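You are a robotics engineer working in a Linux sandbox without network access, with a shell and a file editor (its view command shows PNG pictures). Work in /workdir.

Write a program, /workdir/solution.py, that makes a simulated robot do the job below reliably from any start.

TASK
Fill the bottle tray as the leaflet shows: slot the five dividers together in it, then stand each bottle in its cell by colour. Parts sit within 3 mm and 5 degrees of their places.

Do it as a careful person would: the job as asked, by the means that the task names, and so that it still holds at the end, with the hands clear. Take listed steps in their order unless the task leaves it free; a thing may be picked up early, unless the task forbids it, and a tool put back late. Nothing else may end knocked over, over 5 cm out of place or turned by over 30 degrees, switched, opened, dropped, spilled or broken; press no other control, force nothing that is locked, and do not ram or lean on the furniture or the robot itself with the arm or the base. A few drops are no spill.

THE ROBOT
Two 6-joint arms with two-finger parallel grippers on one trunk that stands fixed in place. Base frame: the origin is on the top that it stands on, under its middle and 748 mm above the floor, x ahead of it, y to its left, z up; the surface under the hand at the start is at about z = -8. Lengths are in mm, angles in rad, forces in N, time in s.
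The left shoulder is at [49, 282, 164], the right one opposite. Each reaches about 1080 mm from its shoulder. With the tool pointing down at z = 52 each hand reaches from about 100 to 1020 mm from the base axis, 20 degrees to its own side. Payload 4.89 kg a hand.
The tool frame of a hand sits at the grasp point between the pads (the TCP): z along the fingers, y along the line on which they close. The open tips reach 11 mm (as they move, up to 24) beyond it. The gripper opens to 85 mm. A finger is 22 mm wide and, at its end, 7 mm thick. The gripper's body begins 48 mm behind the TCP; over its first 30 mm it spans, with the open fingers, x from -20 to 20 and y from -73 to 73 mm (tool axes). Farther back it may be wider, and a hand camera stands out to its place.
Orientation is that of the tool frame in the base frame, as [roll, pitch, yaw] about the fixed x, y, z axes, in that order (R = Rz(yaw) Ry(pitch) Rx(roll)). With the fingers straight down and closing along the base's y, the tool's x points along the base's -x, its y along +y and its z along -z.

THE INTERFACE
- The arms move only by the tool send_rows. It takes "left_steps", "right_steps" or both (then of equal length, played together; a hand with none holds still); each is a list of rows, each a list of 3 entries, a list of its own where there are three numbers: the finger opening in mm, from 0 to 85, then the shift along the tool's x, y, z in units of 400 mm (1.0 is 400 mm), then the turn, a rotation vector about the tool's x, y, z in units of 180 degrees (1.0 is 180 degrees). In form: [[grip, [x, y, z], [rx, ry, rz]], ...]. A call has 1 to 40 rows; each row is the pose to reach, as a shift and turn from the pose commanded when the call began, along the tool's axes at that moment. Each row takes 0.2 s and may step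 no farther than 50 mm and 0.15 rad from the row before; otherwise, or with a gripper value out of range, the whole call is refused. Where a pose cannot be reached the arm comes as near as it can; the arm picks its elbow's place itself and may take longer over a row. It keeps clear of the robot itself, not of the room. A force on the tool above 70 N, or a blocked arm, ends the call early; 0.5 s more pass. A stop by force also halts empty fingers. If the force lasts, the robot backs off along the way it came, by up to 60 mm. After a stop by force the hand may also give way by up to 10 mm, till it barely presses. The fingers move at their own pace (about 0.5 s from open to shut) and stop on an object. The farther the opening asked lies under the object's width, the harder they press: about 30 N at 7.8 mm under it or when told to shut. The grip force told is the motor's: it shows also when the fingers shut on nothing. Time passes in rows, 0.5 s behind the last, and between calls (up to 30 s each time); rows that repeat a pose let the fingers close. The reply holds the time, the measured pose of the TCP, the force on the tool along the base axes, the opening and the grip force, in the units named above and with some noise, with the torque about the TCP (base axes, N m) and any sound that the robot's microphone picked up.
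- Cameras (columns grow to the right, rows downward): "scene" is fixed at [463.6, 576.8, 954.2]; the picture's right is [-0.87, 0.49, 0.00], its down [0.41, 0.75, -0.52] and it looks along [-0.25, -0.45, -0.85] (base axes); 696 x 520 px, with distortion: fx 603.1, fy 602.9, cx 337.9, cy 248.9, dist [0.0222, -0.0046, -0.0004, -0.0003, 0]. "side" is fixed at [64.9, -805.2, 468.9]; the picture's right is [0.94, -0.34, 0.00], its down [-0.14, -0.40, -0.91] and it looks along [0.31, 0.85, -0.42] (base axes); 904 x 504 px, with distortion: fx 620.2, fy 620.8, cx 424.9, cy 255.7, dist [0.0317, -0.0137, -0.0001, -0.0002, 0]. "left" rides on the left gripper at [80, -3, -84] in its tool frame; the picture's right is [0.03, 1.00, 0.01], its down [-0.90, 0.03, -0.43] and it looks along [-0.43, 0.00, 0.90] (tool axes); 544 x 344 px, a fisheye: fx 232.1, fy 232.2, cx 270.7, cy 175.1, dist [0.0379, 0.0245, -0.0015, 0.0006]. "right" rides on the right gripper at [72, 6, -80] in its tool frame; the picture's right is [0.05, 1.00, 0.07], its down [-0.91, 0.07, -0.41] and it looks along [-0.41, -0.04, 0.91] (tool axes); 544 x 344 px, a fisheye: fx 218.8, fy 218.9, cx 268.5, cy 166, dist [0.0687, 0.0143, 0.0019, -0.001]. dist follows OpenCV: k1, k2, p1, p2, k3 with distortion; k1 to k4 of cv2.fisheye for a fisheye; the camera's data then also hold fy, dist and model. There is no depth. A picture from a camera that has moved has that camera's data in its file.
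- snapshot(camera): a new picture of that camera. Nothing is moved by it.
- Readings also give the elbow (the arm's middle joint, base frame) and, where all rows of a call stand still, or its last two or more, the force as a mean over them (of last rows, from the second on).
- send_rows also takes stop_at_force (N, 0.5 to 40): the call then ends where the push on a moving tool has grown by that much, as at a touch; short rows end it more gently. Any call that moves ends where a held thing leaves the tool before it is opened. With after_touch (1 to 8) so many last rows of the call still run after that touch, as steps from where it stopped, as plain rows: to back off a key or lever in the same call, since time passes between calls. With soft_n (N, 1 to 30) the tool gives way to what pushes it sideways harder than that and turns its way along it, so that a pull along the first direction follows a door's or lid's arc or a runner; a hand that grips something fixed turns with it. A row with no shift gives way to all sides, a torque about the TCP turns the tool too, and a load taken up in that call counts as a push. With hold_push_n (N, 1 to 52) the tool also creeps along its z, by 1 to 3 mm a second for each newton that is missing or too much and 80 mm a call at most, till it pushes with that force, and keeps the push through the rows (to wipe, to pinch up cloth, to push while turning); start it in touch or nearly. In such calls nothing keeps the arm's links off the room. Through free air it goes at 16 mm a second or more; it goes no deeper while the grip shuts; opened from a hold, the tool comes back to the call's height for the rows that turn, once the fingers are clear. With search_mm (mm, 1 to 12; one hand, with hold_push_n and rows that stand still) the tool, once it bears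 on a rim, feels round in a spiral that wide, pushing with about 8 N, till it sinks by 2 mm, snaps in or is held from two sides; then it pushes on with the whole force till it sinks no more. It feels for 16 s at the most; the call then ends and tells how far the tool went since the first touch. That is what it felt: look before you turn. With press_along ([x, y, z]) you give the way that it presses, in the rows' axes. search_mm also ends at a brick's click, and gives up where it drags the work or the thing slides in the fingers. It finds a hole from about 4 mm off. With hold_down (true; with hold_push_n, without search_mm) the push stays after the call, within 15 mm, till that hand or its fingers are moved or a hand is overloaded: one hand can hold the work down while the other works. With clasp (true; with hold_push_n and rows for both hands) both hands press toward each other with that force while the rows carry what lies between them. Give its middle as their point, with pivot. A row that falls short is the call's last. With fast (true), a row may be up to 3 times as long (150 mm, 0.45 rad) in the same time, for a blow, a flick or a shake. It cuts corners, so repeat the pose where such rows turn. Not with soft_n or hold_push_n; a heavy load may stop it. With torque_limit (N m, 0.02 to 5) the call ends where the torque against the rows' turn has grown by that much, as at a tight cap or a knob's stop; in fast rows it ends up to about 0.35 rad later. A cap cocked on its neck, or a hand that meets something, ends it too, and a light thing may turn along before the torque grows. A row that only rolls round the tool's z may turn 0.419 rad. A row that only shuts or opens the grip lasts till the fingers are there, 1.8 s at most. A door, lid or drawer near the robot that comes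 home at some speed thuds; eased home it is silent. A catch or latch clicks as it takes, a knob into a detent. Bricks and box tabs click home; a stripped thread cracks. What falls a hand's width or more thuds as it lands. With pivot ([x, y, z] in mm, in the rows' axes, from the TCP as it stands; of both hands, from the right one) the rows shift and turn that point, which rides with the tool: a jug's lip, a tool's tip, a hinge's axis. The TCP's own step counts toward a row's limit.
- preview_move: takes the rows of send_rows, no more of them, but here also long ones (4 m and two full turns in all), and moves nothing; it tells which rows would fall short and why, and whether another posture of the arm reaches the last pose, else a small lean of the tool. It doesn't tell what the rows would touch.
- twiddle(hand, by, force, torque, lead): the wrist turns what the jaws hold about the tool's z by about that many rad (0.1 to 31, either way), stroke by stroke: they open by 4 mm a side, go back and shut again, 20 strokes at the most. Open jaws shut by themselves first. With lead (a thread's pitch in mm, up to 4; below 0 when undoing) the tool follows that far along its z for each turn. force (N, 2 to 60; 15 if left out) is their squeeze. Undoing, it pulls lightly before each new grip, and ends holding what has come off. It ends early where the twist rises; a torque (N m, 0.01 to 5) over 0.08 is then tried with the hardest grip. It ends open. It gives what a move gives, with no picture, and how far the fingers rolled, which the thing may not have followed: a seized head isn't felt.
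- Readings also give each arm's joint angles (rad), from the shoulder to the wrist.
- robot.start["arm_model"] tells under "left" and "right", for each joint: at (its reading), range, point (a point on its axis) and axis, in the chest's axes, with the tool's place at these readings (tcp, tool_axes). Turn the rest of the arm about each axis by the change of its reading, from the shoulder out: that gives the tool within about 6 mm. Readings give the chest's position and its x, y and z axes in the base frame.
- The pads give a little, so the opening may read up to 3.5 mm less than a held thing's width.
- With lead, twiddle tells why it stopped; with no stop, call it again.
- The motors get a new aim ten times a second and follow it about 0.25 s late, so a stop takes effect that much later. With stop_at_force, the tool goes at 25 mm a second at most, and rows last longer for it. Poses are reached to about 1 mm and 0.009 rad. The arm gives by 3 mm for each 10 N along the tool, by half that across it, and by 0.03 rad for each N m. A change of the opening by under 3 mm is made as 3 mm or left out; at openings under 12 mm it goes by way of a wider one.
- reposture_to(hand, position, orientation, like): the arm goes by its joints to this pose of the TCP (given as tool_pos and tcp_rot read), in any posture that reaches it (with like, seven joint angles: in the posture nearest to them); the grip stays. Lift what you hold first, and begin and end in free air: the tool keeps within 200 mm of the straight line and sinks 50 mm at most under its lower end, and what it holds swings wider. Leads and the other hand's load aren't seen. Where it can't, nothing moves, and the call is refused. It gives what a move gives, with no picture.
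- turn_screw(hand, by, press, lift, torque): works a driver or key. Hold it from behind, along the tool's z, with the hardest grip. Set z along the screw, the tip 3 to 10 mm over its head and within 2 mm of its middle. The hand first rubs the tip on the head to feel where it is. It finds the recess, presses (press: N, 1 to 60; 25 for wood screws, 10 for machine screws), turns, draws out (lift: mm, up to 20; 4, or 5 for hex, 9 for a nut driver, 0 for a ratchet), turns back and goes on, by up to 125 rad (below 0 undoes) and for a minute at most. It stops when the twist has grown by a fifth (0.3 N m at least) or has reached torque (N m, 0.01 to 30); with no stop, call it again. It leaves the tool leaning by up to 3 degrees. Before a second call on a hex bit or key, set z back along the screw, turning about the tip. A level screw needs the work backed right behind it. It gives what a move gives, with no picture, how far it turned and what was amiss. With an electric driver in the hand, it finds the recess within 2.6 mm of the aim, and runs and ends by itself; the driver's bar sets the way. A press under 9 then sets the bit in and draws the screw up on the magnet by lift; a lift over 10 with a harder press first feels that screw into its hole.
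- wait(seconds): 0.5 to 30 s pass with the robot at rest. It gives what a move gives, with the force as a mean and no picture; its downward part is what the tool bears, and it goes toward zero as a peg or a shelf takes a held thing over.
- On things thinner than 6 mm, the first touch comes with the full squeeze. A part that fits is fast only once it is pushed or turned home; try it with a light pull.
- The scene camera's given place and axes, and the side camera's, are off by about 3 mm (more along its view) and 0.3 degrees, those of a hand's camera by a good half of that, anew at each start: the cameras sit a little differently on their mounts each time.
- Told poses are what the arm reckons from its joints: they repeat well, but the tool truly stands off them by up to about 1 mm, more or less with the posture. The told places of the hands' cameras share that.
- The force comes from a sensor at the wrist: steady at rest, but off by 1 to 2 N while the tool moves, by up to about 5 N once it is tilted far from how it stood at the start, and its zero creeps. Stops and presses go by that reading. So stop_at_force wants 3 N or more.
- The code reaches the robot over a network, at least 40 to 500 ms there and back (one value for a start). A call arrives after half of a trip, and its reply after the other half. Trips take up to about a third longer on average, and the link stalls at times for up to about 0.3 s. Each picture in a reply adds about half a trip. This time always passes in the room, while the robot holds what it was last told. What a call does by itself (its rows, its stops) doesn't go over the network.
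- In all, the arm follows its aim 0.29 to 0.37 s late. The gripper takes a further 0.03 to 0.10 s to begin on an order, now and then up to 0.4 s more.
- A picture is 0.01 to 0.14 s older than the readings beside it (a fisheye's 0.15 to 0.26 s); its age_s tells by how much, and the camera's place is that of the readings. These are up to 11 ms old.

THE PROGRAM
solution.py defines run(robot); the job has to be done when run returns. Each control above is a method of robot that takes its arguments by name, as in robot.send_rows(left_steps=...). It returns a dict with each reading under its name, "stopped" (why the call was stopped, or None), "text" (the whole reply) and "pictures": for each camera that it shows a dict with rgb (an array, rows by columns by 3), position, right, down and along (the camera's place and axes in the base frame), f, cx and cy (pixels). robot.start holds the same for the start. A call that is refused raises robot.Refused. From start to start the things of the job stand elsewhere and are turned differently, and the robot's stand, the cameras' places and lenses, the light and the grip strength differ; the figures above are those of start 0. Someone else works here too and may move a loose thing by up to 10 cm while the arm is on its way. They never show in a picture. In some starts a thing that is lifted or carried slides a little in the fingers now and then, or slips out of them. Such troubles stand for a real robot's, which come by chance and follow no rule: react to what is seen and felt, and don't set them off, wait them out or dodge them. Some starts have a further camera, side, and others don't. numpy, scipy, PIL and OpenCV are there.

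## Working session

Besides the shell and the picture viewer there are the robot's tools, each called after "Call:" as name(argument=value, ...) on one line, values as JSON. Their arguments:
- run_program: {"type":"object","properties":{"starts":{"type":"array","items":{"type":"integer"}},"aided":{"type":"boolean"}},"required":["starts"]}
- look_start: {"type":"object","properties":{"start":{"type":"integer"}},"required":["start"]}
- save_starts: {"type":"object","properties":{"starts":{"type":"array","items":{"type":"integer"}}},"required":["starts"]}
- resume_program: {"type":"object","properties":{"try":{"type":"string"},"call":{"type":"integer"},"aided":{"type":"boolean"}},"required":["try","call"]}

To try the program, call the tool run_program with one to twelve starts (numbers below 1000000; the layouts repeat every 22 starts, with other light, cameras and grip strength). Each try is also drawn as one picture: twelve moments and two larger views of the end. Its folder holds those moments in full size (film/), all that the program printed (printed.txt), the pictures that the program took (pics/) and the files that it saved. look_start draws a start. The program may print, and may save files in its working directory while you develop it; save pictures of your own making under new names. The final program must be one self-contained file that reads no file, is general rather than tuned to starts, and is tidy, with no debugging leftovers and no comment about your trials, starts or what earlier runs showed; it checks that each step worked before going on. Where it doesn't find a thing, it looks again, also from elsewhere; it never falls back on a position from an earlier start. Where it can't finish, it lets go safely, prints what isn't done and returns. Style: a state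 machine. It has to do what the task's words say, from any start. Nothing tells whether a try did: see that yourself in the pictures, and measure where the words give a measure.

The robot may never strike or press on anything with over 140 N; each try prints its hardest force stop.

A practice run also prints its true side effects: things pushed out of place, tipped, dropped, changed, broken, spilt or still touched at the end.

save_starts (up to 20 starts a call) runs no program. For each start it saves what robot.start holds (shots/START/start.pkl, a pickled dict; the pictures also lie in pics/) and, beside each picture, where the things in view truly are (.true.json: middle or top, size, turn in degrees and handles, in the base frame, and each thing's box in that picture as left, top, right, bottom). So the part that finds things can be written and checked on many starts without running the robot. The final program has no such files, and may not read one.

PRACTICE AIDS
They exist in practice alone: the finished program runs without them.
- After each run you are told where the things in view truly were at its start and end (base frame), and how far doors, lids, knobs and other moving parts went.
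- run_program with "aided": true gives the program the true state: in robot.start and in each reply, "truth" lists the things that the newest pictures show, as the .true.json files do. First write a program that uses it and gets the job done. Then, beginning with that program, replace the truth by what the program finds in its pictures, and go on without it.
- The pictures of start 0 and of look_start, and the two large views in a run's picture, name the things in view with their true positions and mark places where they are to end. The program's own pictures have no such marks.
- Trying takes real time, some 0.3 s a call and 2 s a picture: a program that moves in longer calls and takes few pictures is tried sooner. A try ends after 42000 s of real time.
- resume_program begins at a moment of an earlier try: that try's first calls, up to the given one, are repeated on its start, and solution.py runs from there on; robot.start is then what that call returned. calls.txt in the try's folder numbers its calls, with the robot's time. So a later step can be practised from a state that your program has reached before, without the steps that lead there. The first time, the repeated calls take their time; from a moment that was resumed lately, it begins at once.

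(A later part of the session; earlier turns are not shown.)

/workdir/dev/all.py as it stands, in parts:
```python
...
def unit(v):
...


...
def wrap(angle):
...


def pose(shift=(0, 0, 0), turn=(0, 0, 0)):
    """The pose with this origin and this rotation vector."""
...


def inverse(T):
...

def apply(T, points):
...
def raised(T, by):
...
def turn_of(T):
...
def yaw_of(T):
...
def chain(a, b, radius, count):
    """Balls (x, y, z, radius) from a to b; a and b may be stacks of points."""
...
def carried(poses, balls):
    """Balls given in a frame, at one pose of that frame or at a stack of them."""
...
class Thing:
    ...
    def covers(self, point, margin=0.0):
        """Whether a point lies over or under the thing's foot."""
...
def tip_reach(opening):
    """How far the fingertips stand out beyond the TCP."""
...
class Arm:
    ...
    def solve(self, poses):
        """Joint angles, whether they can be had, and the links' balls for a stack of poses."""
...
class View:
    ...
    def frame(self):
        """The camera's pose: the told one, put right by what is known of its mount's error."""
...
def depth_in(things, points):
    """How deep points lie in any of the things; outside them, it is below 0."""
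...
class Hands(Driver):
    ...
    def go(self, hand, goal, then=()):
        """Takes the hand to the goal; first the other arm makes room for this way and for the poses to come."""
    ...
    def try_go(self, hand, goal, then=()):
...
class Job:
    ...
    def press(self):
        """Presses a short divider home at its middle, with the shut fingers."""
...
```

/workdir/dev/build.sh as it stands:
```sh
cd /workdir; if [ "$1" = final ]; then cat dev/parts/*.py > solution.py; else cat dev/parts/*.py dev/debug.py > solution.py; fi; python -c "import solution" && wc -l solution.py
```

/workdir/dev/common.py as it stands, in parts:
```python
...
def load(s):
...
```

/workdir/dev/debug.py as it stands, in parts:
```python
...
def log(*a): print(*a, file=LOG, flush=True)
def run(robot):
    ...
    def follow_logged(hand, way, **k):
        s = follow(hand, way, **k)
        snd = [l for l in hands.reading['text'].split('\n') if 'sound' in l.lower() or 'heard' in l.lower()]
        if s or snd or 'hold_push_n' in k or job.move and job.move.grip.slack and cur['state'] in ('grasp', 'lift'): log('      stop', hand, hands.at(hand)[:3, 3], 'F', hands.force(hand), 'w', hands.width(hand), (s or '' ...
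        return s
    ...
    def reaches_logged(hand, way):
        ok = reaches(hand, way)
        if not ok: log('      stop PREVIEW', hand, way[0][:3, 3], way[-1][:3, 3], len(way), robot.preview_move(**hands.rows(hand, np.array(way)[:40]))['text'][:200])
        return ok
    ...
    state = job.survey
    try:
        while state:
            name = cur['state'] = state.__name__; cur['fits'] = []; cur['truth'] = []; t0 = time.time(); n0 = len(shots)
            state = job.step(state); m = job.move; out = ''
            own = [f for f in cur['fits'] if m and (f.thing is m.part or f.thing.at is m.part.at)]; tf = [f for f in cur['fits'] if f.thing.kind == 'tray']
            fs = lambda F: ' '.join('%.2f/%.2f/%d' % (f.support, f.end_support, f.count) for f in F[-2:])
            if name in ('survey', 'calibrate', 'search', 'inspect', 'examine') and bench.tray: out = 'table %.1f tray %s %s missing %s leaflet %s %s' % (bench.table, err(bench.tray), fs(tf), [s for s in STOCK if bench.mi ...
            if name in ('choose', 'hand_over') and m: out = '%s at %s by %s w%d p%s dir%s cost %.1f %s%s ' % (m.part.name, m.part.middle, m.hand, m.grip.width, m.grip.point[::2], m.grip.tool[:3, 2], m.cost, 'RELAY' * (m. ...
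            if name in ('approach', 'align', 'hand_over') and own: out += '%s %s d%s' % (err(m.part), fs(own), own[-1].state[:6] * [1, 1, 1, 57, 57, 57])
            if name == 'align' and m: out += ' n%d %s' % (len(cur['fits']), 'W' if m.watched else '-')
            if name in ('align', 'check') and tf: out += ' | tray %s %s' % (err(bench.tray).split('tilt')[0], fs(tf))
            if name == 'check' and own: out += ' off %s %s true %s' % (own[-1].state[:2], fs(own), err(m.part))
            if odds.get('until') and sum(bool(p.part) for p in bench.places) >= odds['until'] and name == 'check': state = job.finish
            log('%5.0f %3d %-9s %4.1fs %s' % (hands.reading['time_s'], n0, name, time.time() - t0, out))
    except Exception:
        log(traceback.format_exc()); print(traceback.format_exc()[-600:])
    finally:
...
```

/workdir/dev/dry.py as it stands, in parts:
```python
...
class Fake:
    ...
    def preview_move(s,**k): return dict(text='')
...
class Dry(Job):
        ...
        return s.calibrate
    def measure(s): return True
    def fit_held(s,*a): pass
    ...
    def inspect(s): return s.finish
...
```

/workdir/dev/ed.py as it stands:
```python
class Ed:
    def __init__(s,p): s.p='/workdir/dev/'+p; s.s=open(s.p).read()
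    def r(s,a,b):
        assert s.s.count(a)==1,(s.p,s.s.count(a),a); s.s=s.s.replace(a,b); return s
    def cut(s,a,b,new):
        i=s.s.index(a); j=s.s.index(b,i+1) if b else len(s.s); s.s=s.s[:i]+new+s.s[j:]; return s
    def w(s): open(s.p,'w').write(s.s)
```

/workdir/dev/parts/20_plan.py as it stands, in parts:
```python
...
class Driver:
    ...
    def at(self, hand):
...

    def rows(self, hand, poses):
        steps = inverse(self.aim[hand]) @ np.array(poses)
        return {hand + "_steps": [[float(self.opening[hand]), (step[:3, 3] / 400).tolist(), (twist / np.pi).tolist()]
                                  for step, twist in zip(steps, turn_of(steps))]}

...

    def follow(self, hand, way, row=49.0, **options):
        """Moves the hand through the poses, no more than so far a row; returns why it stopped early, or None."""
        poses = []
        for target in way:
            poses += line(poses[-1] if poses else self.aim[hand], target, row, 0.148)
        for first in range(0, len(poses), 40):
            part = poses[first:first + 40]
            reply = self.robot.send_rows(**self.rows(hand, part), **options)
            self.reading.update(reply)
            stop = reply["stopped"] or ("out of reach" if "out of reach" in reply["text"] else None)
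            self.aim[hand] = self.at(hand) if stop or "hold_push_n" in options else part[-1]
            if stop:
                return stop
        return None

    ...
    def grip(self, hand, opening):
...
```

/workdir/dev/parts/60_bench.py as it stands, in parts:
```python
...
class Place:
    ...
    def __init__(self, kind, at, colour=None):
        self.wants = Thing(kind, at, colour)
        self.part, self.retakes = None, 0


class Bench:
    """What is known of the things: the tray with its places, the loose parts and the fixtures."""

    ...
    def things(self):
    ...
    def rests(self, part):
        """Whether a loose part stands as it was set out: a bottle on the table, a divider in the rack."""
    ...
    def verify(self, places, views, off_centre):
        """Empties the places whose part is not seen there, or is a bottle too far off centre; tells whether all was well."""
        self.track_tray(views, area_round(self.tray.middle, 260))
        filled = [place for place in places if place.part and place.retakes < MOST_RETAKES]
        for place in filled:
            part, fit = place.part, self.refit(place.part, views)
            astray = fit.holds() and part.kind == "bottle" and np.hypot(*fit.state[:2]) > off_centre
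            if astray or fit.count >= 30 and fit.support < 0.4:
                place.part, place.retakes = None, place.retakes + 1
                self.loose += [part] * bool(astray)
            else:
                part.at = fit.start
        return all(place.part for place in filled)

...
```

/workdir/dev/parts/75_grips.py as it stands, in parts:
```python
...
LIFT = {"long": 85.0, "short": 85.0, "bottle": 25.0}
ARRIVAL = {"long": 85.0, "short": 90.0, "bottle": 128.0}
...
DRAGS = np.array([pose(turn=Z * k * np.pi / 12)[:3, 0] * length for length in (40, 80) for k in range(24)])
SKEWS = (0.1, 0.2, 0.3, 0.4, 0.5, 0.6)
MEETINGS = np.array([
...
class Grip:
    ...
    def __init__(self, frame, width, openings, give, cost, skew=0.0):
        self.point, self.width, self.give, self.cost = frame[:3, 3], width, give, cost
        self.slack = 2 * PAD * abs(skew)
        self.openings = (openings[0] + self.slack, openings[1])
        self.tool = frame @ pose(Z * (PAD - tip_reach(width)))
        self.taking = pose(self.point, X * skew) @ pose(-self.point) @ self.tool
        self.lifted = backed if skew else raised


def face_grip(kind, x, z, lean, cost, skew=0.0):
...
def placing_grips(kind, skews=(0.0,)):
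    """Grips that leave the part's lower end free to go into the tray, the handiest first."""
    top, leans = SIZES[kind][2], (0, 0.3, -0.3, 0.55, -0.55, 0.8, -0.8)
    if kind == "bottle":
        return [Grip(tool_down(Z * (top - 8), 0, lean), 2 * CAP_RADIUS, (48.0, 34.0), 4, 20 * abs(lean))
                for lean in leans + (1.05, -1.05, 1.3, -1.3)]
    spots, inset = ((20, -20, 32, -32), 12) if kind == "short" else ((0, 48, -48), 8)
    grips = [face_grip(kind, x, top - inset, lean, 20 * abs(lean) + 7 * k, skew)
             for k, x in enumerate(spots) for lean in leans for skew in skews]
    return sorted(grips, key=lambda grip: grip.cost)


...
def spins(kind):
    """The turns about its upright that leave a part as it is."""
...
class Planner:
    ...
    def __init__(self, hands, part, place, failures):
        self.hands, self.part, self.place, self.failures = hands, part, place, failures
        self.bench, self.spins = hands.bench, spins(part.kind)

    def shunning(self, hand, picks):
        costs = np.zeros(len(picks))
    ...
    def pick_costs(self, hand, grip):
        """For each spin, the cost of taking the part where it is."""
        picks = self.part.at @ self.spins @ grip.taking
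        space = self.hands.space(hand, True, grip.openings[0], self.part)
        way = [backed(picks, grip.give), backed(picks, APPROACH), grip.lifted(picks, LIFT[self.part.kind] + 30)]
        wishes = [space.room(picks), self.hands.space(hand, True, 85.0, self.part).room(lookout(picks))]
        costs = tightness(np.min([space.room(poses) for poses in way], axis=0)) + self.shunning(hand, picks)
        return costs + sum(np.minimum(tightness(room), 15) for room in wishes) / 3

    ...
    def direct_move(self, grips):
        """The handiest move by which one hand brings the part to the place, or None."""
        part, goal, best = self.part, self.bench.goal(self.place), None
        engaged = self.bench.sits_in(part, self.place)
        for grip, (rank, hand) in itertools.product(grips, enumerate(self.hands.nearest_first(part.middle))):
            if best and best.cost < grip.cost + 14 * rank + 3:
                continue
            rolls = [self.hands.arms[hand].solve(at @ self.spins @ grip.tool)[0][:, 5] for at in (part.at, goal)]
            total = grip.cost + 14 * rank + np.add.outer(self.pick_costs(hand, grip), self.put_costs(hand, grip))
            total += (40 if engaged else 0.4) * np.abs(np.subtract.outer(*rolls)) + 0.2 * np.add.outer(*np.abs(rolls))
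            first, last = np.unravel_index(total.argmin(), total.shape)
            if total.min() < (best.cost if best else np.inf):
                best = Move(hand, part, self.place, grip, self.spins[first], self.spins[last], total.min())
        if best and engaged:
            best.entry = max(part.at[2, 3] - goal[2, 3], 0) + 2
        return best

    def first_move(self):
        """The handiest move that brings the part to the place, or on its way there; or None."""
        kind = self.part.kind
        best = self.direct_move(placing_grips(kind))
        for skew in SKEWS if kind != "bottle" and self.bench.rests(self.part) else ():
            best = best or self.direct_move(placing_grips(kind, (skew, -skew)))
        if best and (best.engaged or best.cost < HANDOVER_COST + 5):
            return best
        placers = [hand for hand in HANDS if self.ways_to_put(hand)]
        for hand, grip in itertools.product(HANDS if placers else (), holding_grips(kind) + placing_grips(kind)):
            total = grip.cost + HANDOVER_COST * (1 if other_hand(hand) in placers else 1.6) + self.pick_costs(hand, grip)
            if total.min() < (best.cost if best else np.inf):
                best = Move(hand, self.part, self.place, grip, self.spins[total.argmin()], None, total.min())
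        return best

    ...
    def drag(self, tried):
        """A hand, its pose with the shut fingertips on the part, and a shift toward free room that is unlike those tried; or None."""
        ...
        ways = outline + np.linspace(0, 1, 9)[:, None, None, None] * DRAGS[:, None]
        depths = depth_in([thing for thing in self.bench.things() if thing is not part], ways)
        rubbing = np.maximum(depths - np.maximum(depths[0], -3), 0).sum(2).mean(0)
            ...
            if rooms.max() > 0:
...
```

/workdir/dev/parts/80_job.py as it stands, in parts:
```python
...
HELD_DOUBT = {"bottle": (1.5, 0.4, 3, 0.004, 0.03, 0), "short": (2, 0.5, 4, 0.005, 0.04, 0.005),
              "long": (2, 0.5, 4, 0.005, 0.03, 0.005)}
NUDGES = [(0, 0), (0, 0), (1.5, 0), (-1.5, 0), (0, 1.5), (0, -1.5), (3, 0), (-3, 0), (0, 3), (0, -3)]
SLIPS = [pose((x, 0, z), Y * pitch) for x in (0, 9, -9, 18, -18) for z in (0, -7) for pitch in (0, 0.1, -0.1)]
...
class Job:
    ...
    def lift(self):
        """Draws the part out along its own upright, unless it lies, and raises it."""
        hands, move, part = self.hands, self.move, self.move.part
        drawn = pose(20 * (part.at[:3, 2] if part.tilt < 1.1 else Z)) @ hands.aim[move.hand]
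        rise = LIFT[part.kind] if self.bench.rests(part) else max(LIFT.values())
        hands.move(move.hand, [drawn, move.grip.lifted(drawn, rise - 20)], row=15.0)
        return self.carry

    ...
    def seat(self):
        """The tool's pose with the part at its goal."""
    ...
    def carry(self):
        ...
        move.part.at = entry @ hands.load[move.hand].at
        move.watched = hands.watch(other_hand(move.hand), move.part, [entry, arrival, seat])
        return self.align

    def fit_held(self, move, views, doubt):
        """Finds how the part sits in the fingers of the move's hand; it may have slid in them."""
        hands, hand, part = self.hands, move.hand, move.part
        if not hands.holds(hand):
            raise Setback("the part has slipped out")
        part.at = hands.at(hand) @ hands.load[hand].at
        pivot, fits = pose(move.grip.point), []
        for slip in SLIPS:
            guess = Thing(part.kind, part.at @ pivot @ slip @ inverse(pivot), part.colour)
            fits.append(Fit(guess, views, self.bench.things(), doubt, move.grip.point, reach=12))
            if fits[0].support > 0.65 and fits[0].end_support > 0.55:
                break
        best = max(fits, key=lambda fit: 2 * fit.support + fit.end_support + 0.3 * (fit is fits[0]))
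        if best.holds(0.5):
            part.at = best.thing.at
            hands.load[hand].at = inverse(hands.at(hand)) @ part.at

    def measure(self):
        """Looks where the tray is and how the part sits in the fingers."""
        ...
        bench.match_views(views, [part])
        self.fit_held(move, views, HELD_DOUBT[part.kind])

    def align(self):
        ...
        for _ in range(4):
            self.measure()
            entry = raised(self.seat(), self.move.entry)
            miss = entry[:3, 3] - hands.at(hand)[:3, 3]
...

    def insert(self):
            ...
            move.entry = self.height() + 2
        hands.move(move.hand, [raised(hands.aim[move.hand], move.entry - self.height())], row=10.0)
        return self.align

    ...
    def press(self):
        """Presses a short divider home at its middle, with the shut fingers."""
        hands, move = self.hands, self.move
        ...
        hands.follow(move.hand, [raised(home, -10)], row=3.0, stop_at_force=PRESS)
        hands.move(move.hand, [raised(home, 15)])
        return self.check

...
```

```bash
cd /workdir/dev && python - <<'E'
from ed import Ed
e=Ed('parts/20_plan.py')
e.cut("    def rows(self, hand, poses):","    def follow(self",'''    def rows(self, hand, poses, unwound=False):
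        """The poses as rows; unwound, their turns run on past a half turn."""
        steps = inverse(self.aim[hand]) @ np.array(poses)
        turns = turn_of(steps) / np.pi
        for before, turn in zip(turns, turns[1:]) if unwound else ():
            turn -= 2 * unit(turn) * (np.linalg.norm(turn - before) > 1)
        return {hand + "_steps": [[float(self.opening[hand]), (step[:3, 3] / 400).tolist(), turn.tolist()]
                                  for step, turn in zip(steps, turns)]}

    def reaches(self, hand, way):
        """Whether the robot expects to get through these poses."""
        picked = np.unique(np.linspace(0, len(way) - 1, 40).round().astype(int))
        return "fall short" not in self.robot.preview_move(**self.rows(hand, way[picked], unwound=True))["text"]

''').w()
e=Ed('parts/75_grips.py')
e.r("SKEWS = (0.1, 0.2, 0.3, 0.4, 0.5, 0.6)","SKEWS = (0.07, 0.13, 0.16, 0.22, 0.29, 0.36, 0.44, 0.52, 0.6)")
e.r('''        self.lifted = backed if skew else raised
''','''
    def way_up(self, at, rise, tilt):
        """The tool poses that draw the part out along its own upright, unless it lies, and raise it."""
        held, found = inverse(self.tool), inverse(self.taking)
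        drawn = rise if self.slack else 20.0 * (tilt < 1.1)
        way = [at @ pose((found - held)[:3, 3] + by * held[:3, 2]) for by in (0, drawn)]
        return way + [raised(way[-1], rise - drawn)]

    def sweep(self):
        """The points that the fingertips pass as they shut, as balls in the tool frame."""
        side, tip = Y * self.openings[0] / 2, Z * tip_reach(self.width)
        return np.vstack([chain(tip + X * x - side, tip + X * x + side, 0, 7) for x in (-10, 0, 10)])
''')
e.r("grip.lifted(picks, LIFT[self.part.kind] + 30)]","grip.way_up(picks, LIFT[self.part.kind] + 30, self.part.tilt)[-1]]")
e.r('''        return costs + sum(np.minimum(tightness''','''        costs[depth_in(self.others, carried(picks, grip.sweep())[..., :3]).max(1) > -1.5] = np.inf
        return costs + sum(np.minimum(tightness''')
e.r('''        self.bench, self.spins = hands.bench, spins(part.kind)
''','''        self.bench, self.spins = hands.bench, spins(part.kind)
        self.others = [thing for thing in self.bench.things() if thing is not part]
''').r("depth_in([thing for thing in self.bench.things() if thing is not part], ways)","depth_in(self.others, ways)")
e.cut("    spots, inset = ((20","    return sorted(grips",'''    spots = [(20, 12), (-20, 12), (32, 12), (-32, 12), (20, 2), (-20, 2)] if kind == "short" else [(0, 8), (48, 8), (-48, 8)]
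    grips = [face_grip(kind, x, top - inset, lean, 20 * abs(lean) + 7 * k, skew)
             for k, (x, inset) in enumerate(spots) for lean in leans for skew in skews]
''')
e.r('''if kind != "bottle" and self.bench.rests(self.part) else ():''','''if kind != "bottle" and self.part.tilt < 0.3 and not self.bench.tray.covers(self.part.middle) else ():''')
e.r('''            if best and best.cost < grip.cost + 14 * rank + 3:
                continue
            rolls = [self.hands.arms[hand].solve(at @ self.spins @ grip.tool)[0][:, 5] for at in (part.at, goal)]
''','''            taking, putting = (self.hands.arms[hand].solve(at @ self.spins @ tool) for at, tool in ((part.at, grip.taking), (goal, grip.tool)))
            if not (taking[1].any() and putting[1].any()) or best and best.cost < grip.cost + 14 * rank + 3:
                continue
            rolls = [taking[0][:, 5], putting[0][:, 5]]
''').w()
e=Ed('parts/60_bench.py')
e.r('''        self.part, self.retakes = None, 0
''','''        self.part, self.retakes = None, 0

    def vacate(self):
        self.part, self.retakes = None, self.retakes + 1
''').r("place.part, place.retakes = None, place.retakes + 1","place.vacate()").w()
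e=Ed('parts/80_job.py')
e.r('''[entry, arrival, seat])
        return self.align
''','''[entry, arrival, seat])
        return self.show

    def show(self):
        """Where no hand can watch, turns a divider's face to the scene camera to see how it sits in the fingers."""
        hands, move = self.hands, self.move
        if move.watched or move.engaged or move.part.kind == "bottle":
            return self.align
        middle = apply(hands.aim[move.hand], hands.load[move.hand].middle)
        ray = self.scene["position"] - middle
        turn = wrap(2 * (np.arctan2(ray[0], -ray[1]) - yaw_of(move.part.at))) / 2
        for angle in (0.7 * turn, 0.7 * wrap(turn + np.pi), 0):
            if hands.try_go(move.hand, pose(middle + 25 * Z, Z * angle) @ pose(-middle) @ hands.aim[move.hand]):
                self.measure(face_on=True)
                break
        hands.go(move.hand, raised(self.seat(), ARRIVAL[move.part.kind]))
        return self.align
''').r("    def measure(self):","    def measure(self, face_on):").r("self.fit_held(move, views, HELD_DOUBT[part.kind])","self.fit_held(move, views, HELD_DOUBT[part.kind] if face_on else EDGE_ON_DOUBT)")
e.r("            self.measure()\n","            self.measure(face_on=self.move.watched or self.move.part.kind == \"bottle\")\n")
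e.r("NUDGES = ","EDGE_ON_DOUBT = (0.1, 0.5, 0.1, 0.005, 0.001, 0.005)\nNUDGES = ")
e.r('''row=10.0)
        return self.align''','''row=10.0)
        return self.show''')
e.cut('''        """Draws the part out along its own upright, unless it lies, and raises it."""''',"        return self.carry",'''        hands, move, part = self.hands, self.move, self.move.part
        rise = LIFT[part.kind] if self.bench.rests(part) else max(LIFT.values())
        hands.move(move.hand, move.grip.way_up(hands.aim[move.hand], rise, part.tilt), row=15.0)
''')
e.r('''        hands.move(move.hand, [raised(home, 15)])
''','''        if abs(hands.at(move.hand)[2, 3] - home[2, 3]) > 7:
            move.place.vacate()
        hands.move(move.hand, [raised(hands.aim[move.hand], 15)])
''').r("with the shut fingers.\"\"\"","with the shut fingers, and feels whether it is.\"\"\"").w()
Ed('dry.py').r("def measure(s):","def measure(s,**k):").r("k%.1f","k%.2f").w()
Ed('debug.py').r("np.array(way)[:40]))","np.array(way)[:40], True))").r("skew%.1f","skew%.2f").r("and cur['state'] in ('grasp', 'lift'): log(","and cur['state'] in ('grasp', 'lift') and hands.opening[hand] == 0: log(").r("('approach', 'align', 'hand_over')","('approach', 'align', 'hand_over', 'show')").w()
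E
python dry.py 9 0 11 && sh build.sh
```

```text
Not in place: short divider, short divider, short divider, short divider, red bottle, yellow bottle, green bottle, blue bottle, white bottle, red bottle, yellow bottle, green bottle, blue bottle, white bottle
9 GL18-k0.13 sL6- sL11-k0.07 sL11-k0.29 sL6-k0.52 t=201 cpu 4 worst 0.8
Not in place: short divider, short divider, short divider, short divider, red bottle, yellow bottle, green bottle, blue bottle, white bottle, red bottle, yellow bottle, green bottle, blue bottle, white bottle
0 GR sL6 sR sL sL t=231 cpu 2 worst 0.4
Not in place: short divider, short divider, short divider, short divider, red bottle, yellow bottle, green bottle, blue bottle, white bottle, red bottle, yellow bottle, green bottle, blue bottle, white bottle
11 GL sR sL sL sL t=201 cpu 2 worst 0.3
2280 solution.py
```

```bash
cd /workdir/dev && python - <<'E'
from ed import Ed
Ed('dry.py').r("    def inspect(s)","    def press(s): return s.check\n    def inspect(s)").w()
Ed('debug.py').r("< 700 else {}","< 700 else dict(until=5)").w()
E
python dry.py 9 0 11 && sh build.sh
```

```text
The tray is filled.
9 GL18-k0.13 sL6- sL11-k0.07 sL11-k0.29 sL6-k0.52 bL- bL- bL- bL- bL- bL- bL- bL- bL- bL- t=419 cpu 6 worst 0.8
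The tray is filled.
0 GR sL6 sR sL sL bR11 bR bR bR bR bR bL bR bR bR t=489 cpu 6 worst 0.8
The tray is filled.
11 GL sR sL sL sL bR6 bR bR bR bR bR bR bR bL bR t=490 cpu 5 worst 0.4
2280 solution.py
```

Call:
run_program(starts=[31,53,75,33,47], aided=true)

```text
start 31: the program ran to its end; ended at 1173 s after 1052 calls; force stops 0; side effects: none; picture: runs/018_start31/film.png
truly, at the start (base frame, mm): bottle tray middle [298.0, 1070.0, 20.0], turned 45.0 degrees; long divider middle [320.0, 1359.0, 32.0], turned 1.0 degrees; short divider middle [318.0, 1431.0, 40.0], turned -179.0 degrees; short divider middle [319.0, 1395.0, 40.0], turned 2.0 degrees; short divider middle [320.0, 1323.0, 40.0], turned -179.0 degrees; short divider middle [321.0, 1287.0, 40.0], turned -179.0 degrees; floor polish bottle middle [185.0, 850.0, 49.0], turned -162.0 degrees; floor polish bottle middle [123.0, 945.0, 49.0], turned -175.0 degrees; lemon oil bottle middle [304.0, 930.0, 49.0], turned 5.0 degrees; lemon oil bottle middle [271.0, 762.0, 49.0], turned 6.0 degrees; pine wash bottle middle [380.0, 839.0, 49.0], turned -82.0 degrees; pine wash bottle middle [68.0, 846.0, 49.0], turned -4.0 degrees; rinse aid bottle middle [160.0, 676.0, 49.0], turned 162.0 degrees; rinse aid bottle middle [217.0, 923.0, 49.0], turned 45.0 degrees; silver dip bottle middle [433.0, 888.0, 49.0], turned 12.0 degrees; silver dip bottle middle [252.0, 684.0, 49.0], turned -178.0 degrees
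truly, at the end (base frame, mm): bottle tray middle [277.0, 1086.0, 20.0], turned 62.0 degrees; long divider middle [288.0, 1090.0, 25.0], turned -114.0 degrees; short divider middle [318.0, 1425.0, 40.0], turned -178.0 degrees; short divider middle [318.0, 1388.0, 40.0], turned 2.0 degrees; short divider middle [320.0, 1316.0, 40.0], turned -178.0 degrees; short divider middle [293.0, 1099.0, 39.0], turned 161.0 degrees; floor polish bottle middle [185.0, 850.0, 49.0], turned -162.0 degrees; floor polish bottle middle [123.0, 945.0, 49.0], turned -175.0 degrees; lemon oil bottle middle [304.0, 930.0, 49.0], turned 5.0 degrees; lemon oil bottle middle [271.0, 762.0, 49.0], turned 6.0 degrees; pine wash bottle middle [380.0, 839.0, 49.0], turned -82.0 degrees; pine wash bottle middle [68.0, 846.0, 49.0], turned -4.0 degrees; rinse aid bottle middle [160.0, 676.0, 49.0], turned 162.0 degrees; rinse aid bottle middle [215.0, 919.0, 49.0], turned 46.0 degrees; silver dip bottle middle [433.0, 888.0, 49.0], turned 12.0 degrees; silver dip bottle middle [252.0, 684.0, 49.0], turned -178.0 degrees
align: the tray is not to be seen
align: the tray is not to be seen
align: the tray is not to be seen
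align: the tray is not to be seen
align: the tray is not to be seen
align: the tray is not to be seen
align: the tray is not to be seen
align: the tray is not to be seen
align: the tray is not to be seen
align: the tray is not to be seen
align: the tray is not to be seen
align: the tray is not to be seen
align: the tray is not to be seen
align: the tray is not to be seen
align: the tray is not to be seen
align: the tray is not to be seen
align: the tray is not to be seen
align: the tray is not to be seen
align: the tray is not to be seen
align: the tray is not to be seen
align: the tray is not to be seen
drag: no grip could take the short divider as it lay
drag: no grip could take the short divider as it lay
drag: no grip could take the short divider as it lay
Not in place: short divider, short divider, short divider, short divider, red bottle, yellow bottle, green bottle, blue bottle, white bottle, red bottle, yellow bottle, green bottle, blue bottle, white bottle

start 53: the program ran to its end; ended at 405 s after 291 calls; force stops 0; side effects: none; picture: runs/018_start53/film.png
truly, at the start (base frame, mm): bottle tray middle [298.0, 1070.0, 18.0], turned 45.0 degrees; long divider middle [320.0, 1359.0, 30.0], turned 1.0 degrees; short divider middle [318.0, 1431.0, 38.0], turned -179.0 degrees; short divider middle [319.0, 1395.0, 38.0], turned 2.0 degrees; short divider middle [320.0, 1323.0, 38.0], turned -179.0 degrees; short divider middle [321.0, 1287.0, 38.0], turned -179.0 degrees; floor polish bottle middle [185.0, 850.0, 47.0], turned -162.0 degrees; floor polish bottle middle [123.0, 945.0, 47.0], turned -175.0 degrees; lemon oil bottle middle [304.0, 930.0, 47.0], turned 5.0 degrees; lemon oil bottle middle [271.0, 762.0, 47.0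], turned 6.0 degrees; pine wash bottle middle [380.0, 839.0, 47.0], turned -82.0 degrees; pine wash bottle middle [68.0, 846.0, 47.0], turned -4.0 degrees; rinse aid bottle middle [160.0, 676.0, 47.0], turned 162.0 degrees; rinse aid bottle middle [217.0, 923.0, 47.0], turned 45.0 degrees; silver dip bottle middle [433.0, 888.0, 47.0], turned 12.0 degrees; silver dip bottle middle [252.0, 684.0, 47.0], turned -178.0 degrees
truly, at the end (base frame, mm): bottle tray middle [296.0, 1073.0, 18.0], turned 46.0 degrees; long divider middle [297.0, 1073.0, 26.0], turned 46.0 degrees; short divider middle [247.0, 1021.0, 34.0], turned 136.0 degrees; short divider middle [280.0, 1056.0, 34.0], turned -44.0 degrees; short divider middle [314.0, 1090.0, 34.0], turned 136.0 degrees; short divider middle [347.0, 1124.0, 34.0], turned 135.0 degrees; floor polish bottle middle [185.0, 850.0, 47.0], turned -162.0 degrees; floor polish bottle middle [123.0, 945.0, 47.0], turned -175.0 degrees; lemon oil bottle middle [304.0, 930.0, 47.0], turned 5.0 degrees; lemon oil bottle middle [271.0, 762.0, 47.0], turned 6.0 degrees; pine wash bottle middle [380.0, 839.0, 47.0], turned -82.0 degrees; pine wash bottle middle [68.0, 846.0, 47.0], turned -4.0 degrees; rinse aid bottle middle [160.0, 676.0, 47.0], turned 162.0 degrees; rinse aid bottle middle [217.0, 923.0, 47.0], turned 45.0 degrees; silver dip bottle middle [433.0, 888.0, 47.0], turned 12.0 degrees; silver dip bottle middle [252.0, 684.0, 47.0], turned -178.0 degrees
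approach: the short divider is not where it was
approach: the short divider is not where it was
Not in place: red bottle, yellow bottle, green bottle, blue bottle, white bottle, red bottle, yellow bottle, green bottle, blue bottle, white bottle

start 75: the program ran to its end; ended at 535 s after 357 calls; force stops 0; side effects: none; picture: runs/018_start75/film.png
truly, at the start (base frame, mm): bottle tray middle [298.0, 1070.0, 21.0], turned 45.0 degrees; long divider middle [320.0, 1359.0, 33.0], turned 1.0 degrees; short divider middle [318.0, 1431.0, 41.0], turned -179.0 degrees; short divider middle [319.0, 1395.0, 41.0], turned 2.0 degrees; short divider middle [320.0, 1323.0, 41.0], turned -179.0 degrees; short divider middle [321.0, 1287.0, 41.0], turned -179.0 degrees; floor polish bottle middle [185.0, 850.0, 50.0], turned -162.0 degrees; floor polish bottle middle [123.0, 945.0, 50.0], turned -175.0 degrees; lemon oil bottle middle [304.0, 930.0, 50.0], turned 5.0 degrees; lemon oil bottle middle [271.0, 762.0, 50.0], turned 6.0 degrees; pine wash bottle middle [380.0, 839.0, 50.0], turned -82.0 degrees; pine wash bottle middle [68.0, 846.0, 50.0], turned -4.0 degrees; rinse aid bottle middle [160.0, 676.0, 50.0], turned 162.0 degrees; rinse aid bottle middle [217.0, 923.0, 50.0], turned 45.0 degrees; silver dip bottle middle [433.0, 888.0, 50.0], turned 12.0 degrees; silver dip bottle middle [252.0, 684.0, 50.0], turned -178.0 degrees
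truly, at the end (base frame, mm): bottle tray middle [248.0, 1129.0, 21.0], turned 16.0 degrees; long divider middle [248.0, 1129.0, 29.0], turned 16.0 degrees; short divider middle [179.0, 1110.0, 70.0], turned 102.0 degrees; short divider middle [225.0, 1123.0, 37.0], turned -74.0 degrees; short divider middle [271.0, 1136.0, 37.0], turned 106.0 degrees; short divider middle [317.0, 1149.0, 37.0], turned 106.0 degrees; floor polish bottle middle [185.0, 850.0, 50.0], turned -162.0 degrees; floor polish bottle middle [123.0, 945.0, 50.0], turned -175.0 degrees; lemon oil bottle middle [304.0, 930.0, 50.0], turned 5.0 degrees; lemon oil bottle middle [271.0, 762.0, 50.0], turned 6.0 degrees; pine wash bottle middle [380.0, 839.0, 50.0], turned -82.0 degrees; pine wash bottle middle [68.0, 846.0, 50.0], turned -4.0 degrees; rinse aid bottle middle [211.0, 1092.0, 54.0], turned 160.0 degrees; rinse aid bottle middle [217.0, 923.0, 50.0], turned 45.0 degrees; silver dip bottle middle [433.0, 888.0, 50.0], turned 12.0 degrees; silver dip bottle middle [252.0, 684.0, 50.0], turned -178.0 degrees
approach: the short divider is not where it was
lift: stopped in row 7 (left hand): the held thing left the tool; the commanded pose is now the measured one
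align: out of reach
release: out of reach
Not in place: red bottle, yellow bottle, green bottle, blue bottle, white bottle, red bottle, yellow bottle, green bottle, blue bottle, white bottle

start 33: the program ran to its end; ended at 735 s after 435 calls; force stops 0; side effects: none; picture: runs/018_start33/film.png
truly, at the start (base frame, mm): bottle tray middle [256.0, 18.0, 20.0], turned 8.0 degrees; long divider middle [225.0, 244.0, 32.0], turned 43.0 degrees; short divider middle [177.0, 297.0, 40.0], turned -137.0 degrees; short divider middle [201.0, 271.0, 40.0], turned -137.0 degrees; short divider middle [250.0, 218.0, 40.0], turned -137.0 degrees; short divider middle [274.0, 191.0, 40.0], turned -137.0 degrees; floor polish bottle middle [399.0, -324.0, 49.0], turned -41.0 degrees; floor polish bottle middle [489.0, 15.0, 49.0], turned 143.0 degrees; lemon oil bottle middle [269.0, -280.0, 49.0], turned -53.0 degrees; lemon oil bottle middle [209.0, -286.0, 49.0], turned 16.0 degrees; pine wash bottle middle [604.0, -119.0, 49.0], turned -16.0 degrees; pine wash bottle middle [504.0, -146.0, 49.0], turned -7.0 degrees; rinse aid bottle middle [414.0, -201.0, 49.0], turned 5.0 degrees; rinse aid bottle middle [432.0, -113.0, 49.0], turned 45.0 degrees; silver dip bottle middle [374.0, -128.0, 49.0], turned -4.0 degrees; silver dip bottle middle [255.0, -149.0, 49.0], turned 9.0 degrees
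truly, at the end (base frame, mm): bottle tray middle [256.0, 17.0, 20.0], turned 8.0 degrees; long divider middle [256.0, 17.0, 28.0], turned 8.0 degrees; short divider middle [327.0, 27.0, 36.0], turned 98.0 degrees; short divider middle [185.0, 7.0, 36.0], turned -82.0 degrees; short divider middle [280.0, 20.0, 36.0], turned 98.0 degrees; short divider middle [232.0, 13.0, 36.0], turned -82.0 degrees; floor polish bottle middle [399.0, -324.0, 49.0], turned -41.0 degrees; floor polish bottle middle [489.0, 15.0, 49.0], turned 143.0 degrees; lemon oil bottle middle [269.0, -280.0, 49.0], turned -53.0 degrees; lemon oil bottle middle [209.0, -286.0, 49.0], turned 16.0 degrees; pine wash bottle middle [604.0, -119.0, 49.0], turned -16.0 degrees; pine wash bottle middle [504.0, -146.0, 49.0], turned -7.0 degrees; rinse aid bottle middle [414.0, -201.0, 49.0], turned 5.0 degrees; rinse aid bottle middle [432.0, -113.0, 49.0], turned 45.0 degrees; silver dip bottle middle [374.0, -128.0, 49.0], turned -4.0 degrees; silver dip bottle middle [255.0, -149.0, 49.0], turned 9.0 degrees
lift: INJECTED: the held thing left the tool
carry: INJECTED: the held thing left the tool
drag: no grip could take the short divider as it lay
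drag: no grip could take the short divider as it lay
drag: no grip could take the short divider as it lay
approach: the short divider is not where it was
Not in place: red bottle, yellow bottle, green bottle, blue bottle, white bottle, red bottle, yellow bottle, green bottle, blue bottle, white bottle

start 47: the program ran to its end; ended at 460 s after 283 calls; force stops 0; side effects: none; picture: runs/018_start47/film.png
truly, at the start (base frame, mm): bottle tray middle [261.0, 9.0, 20.0], turned -153.0 degrees; long divider middle [254.0, 258.0, 32.0], turned 44.0 degrees; short divider middle [204.0, 310.0, 40.0], turned -136.0 degrees; short divider middle [229.0, 284.0, 40.0], turned -136.0 degrees; short divider middle [279.0, 232.0, 40.0], turned -136.0 degrees; short divider middle [304.0, 206.0, 40.0], turned -136.0 degrees; floor polish bottle middle [439.0, 5.0, 49.0], turned -16.0 degrees; floor polish bottle middle [171.0, -171.0, 49.0], turned 98.0 degrees; lemon oil bottle middle [412.0, -396.0, 49.0], turned 169.0 degrees; lemon oil bottle middle [360.0, -281.0, 49.0], turned -12.0 degrees; pine wash bottle middle [163.0, -252.0, 49.0], turned 162.0 degrees; pine wash bottle middle [249.0, -139.0, 49.0], turned -19.0 degrees; rinse aid bottle middle [438.0, -106.0, 49.0], turned 46.0 degrees; rinse aid bottle middle [303.0, -274.0, 49.0], turned 6.0 degrees; silver dip bottle middle [352.0, -89.0, 49.0], turned 18.0 degrees; silver dip bottle middle [508.0, -184.0, 49.0], turned 163.0 degrees
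truly, at the end (base frame, mm): bottle tray middle [263.0, 9.0, 20.0], turned -153.0 degrees; long divider middle [263.0, 9.0, 29.0], turned 27.0 degrees; short divider middle [327.0, 42.0, 36.0], turned -63.0 degrees; short divider middle [284.0, 20.0, 37.0], turned -63.0 degrees; short divider middle [242.0, -2.0, 36.0], turned -63.0 degrees; short divider middle [199.0, -24.0, 36.0], turned 117.0 degrees; floor polish bottle middle [439.0, 5.0, 49.0], turned -16.0 degrees; floor polish bottle middle [171.0, -171.0, 49.0], turned 98.0 degrees; lemon oil bottle middle [412.0, -396.0, 49.0], turned 169.0 degrees; lemon oil bottle middle [360.0, -281.0, 49.0], turned -12.0 degrees; pine wash bottle middle [163.0, -252.0, 49.0], turned 162.0 degrees; pine wash bottle middle [249.0, -139.0, 49.0], turned -19.0 degrees; rinse aid bottle middle [438.0, -106.0, 49.0], turned 46.0 degrees; rinse aid bottle middle [303.0, -274.0, 49.0], turned 6.0 degrees; silver dip bottle middle [352.0, -89.0, 49.0], turned 18.0 degrees; silver dip bottle middle [508.0, -184.0, 49.0], turned 163.0 degrees
lift: INJECTED: the held thing left the tool
carry: INJECTED: the held thing left the tool
Not in place: red bottle, yellow bottle, green bottle, blue bottle, white bottle, red bottle, yellow bottle, green bottle, blue bottle, white bottle
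```

```bash
cd /workdir/dev; ls; wc -l parts/*; cat lg.sh; cat build.sh; ls /workdir
```

```text
all.py
build.sh
cam0.py
cases.pkl
collect.py
common.py
d1.txt
d2.txt
debug.py
dry.py
ed.py
hue.py
leaf.pkl
lg.sh
lib0.py
lost.py
m1.png
m2.png
mk_leaf.py
mont.py
parts
parts_v1
parts_v2
show.py
show2.py
solution_base1.py
t1.py
t2.py
t3.py
t4.py
t5.py
t6.py
t7.py
t_col.py
t_dim.py
t_dim2.py
t_drag.py
t_fall.py
t_find.py
t_ik.py
t_leaf.py
t_off.py
t_oor.py
t_rack.py
t_relay.py
t_show.py
t_skew.py
t_slot.py
t_surv.py
t_tray.py
t_z.py
tr.py
   163 parts/00_head.py
    91 parts/10_arm.py
   195 parts/20_plan.py
   152 parts/30_view.py
   266 parts/40_fit.py
   123 parts/50_find.py
   178 parts/55_fallen.py
   213 parts/60_bench.py
   154 parts/70_hands.py
   246 parts/75_grips.py
   418 parts/80_job.py
  2199 total
# condensed log: lg.sh RUN from to
awk -v a=${2:-0} -v b=${3:-99999} '{if ($1+0>0 && $1!="stop") t=$1+0; if (t>=a && t<=b) print}' /workdir/runs/$1/log.txt | grep -vE " (release|press|lift|carry|recover|insert|take_over) +[0-9.]+s *$" | sed -E 's/ +[0-9.]+s / /; s/table .*missing/miss/; s/leaflet True//; s/stopped in row [0-9]+ \([a-z]+ hand\)://; s/array//g; s/ divider//g; s/\| tray.*off/off/; s/\| tray.*//; s/ +/ /g' | cut -c1-170
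cd /workdir; if [ "$1" = final ]; then cat dev/parts/*.py > solution.py; else cat dev/parts/*.py dev/debug.py > solution.py; fi; python -c "import solution" && wc -l solution.py
dev
log.txt
pics
runs
shots
solution.py
start0
```

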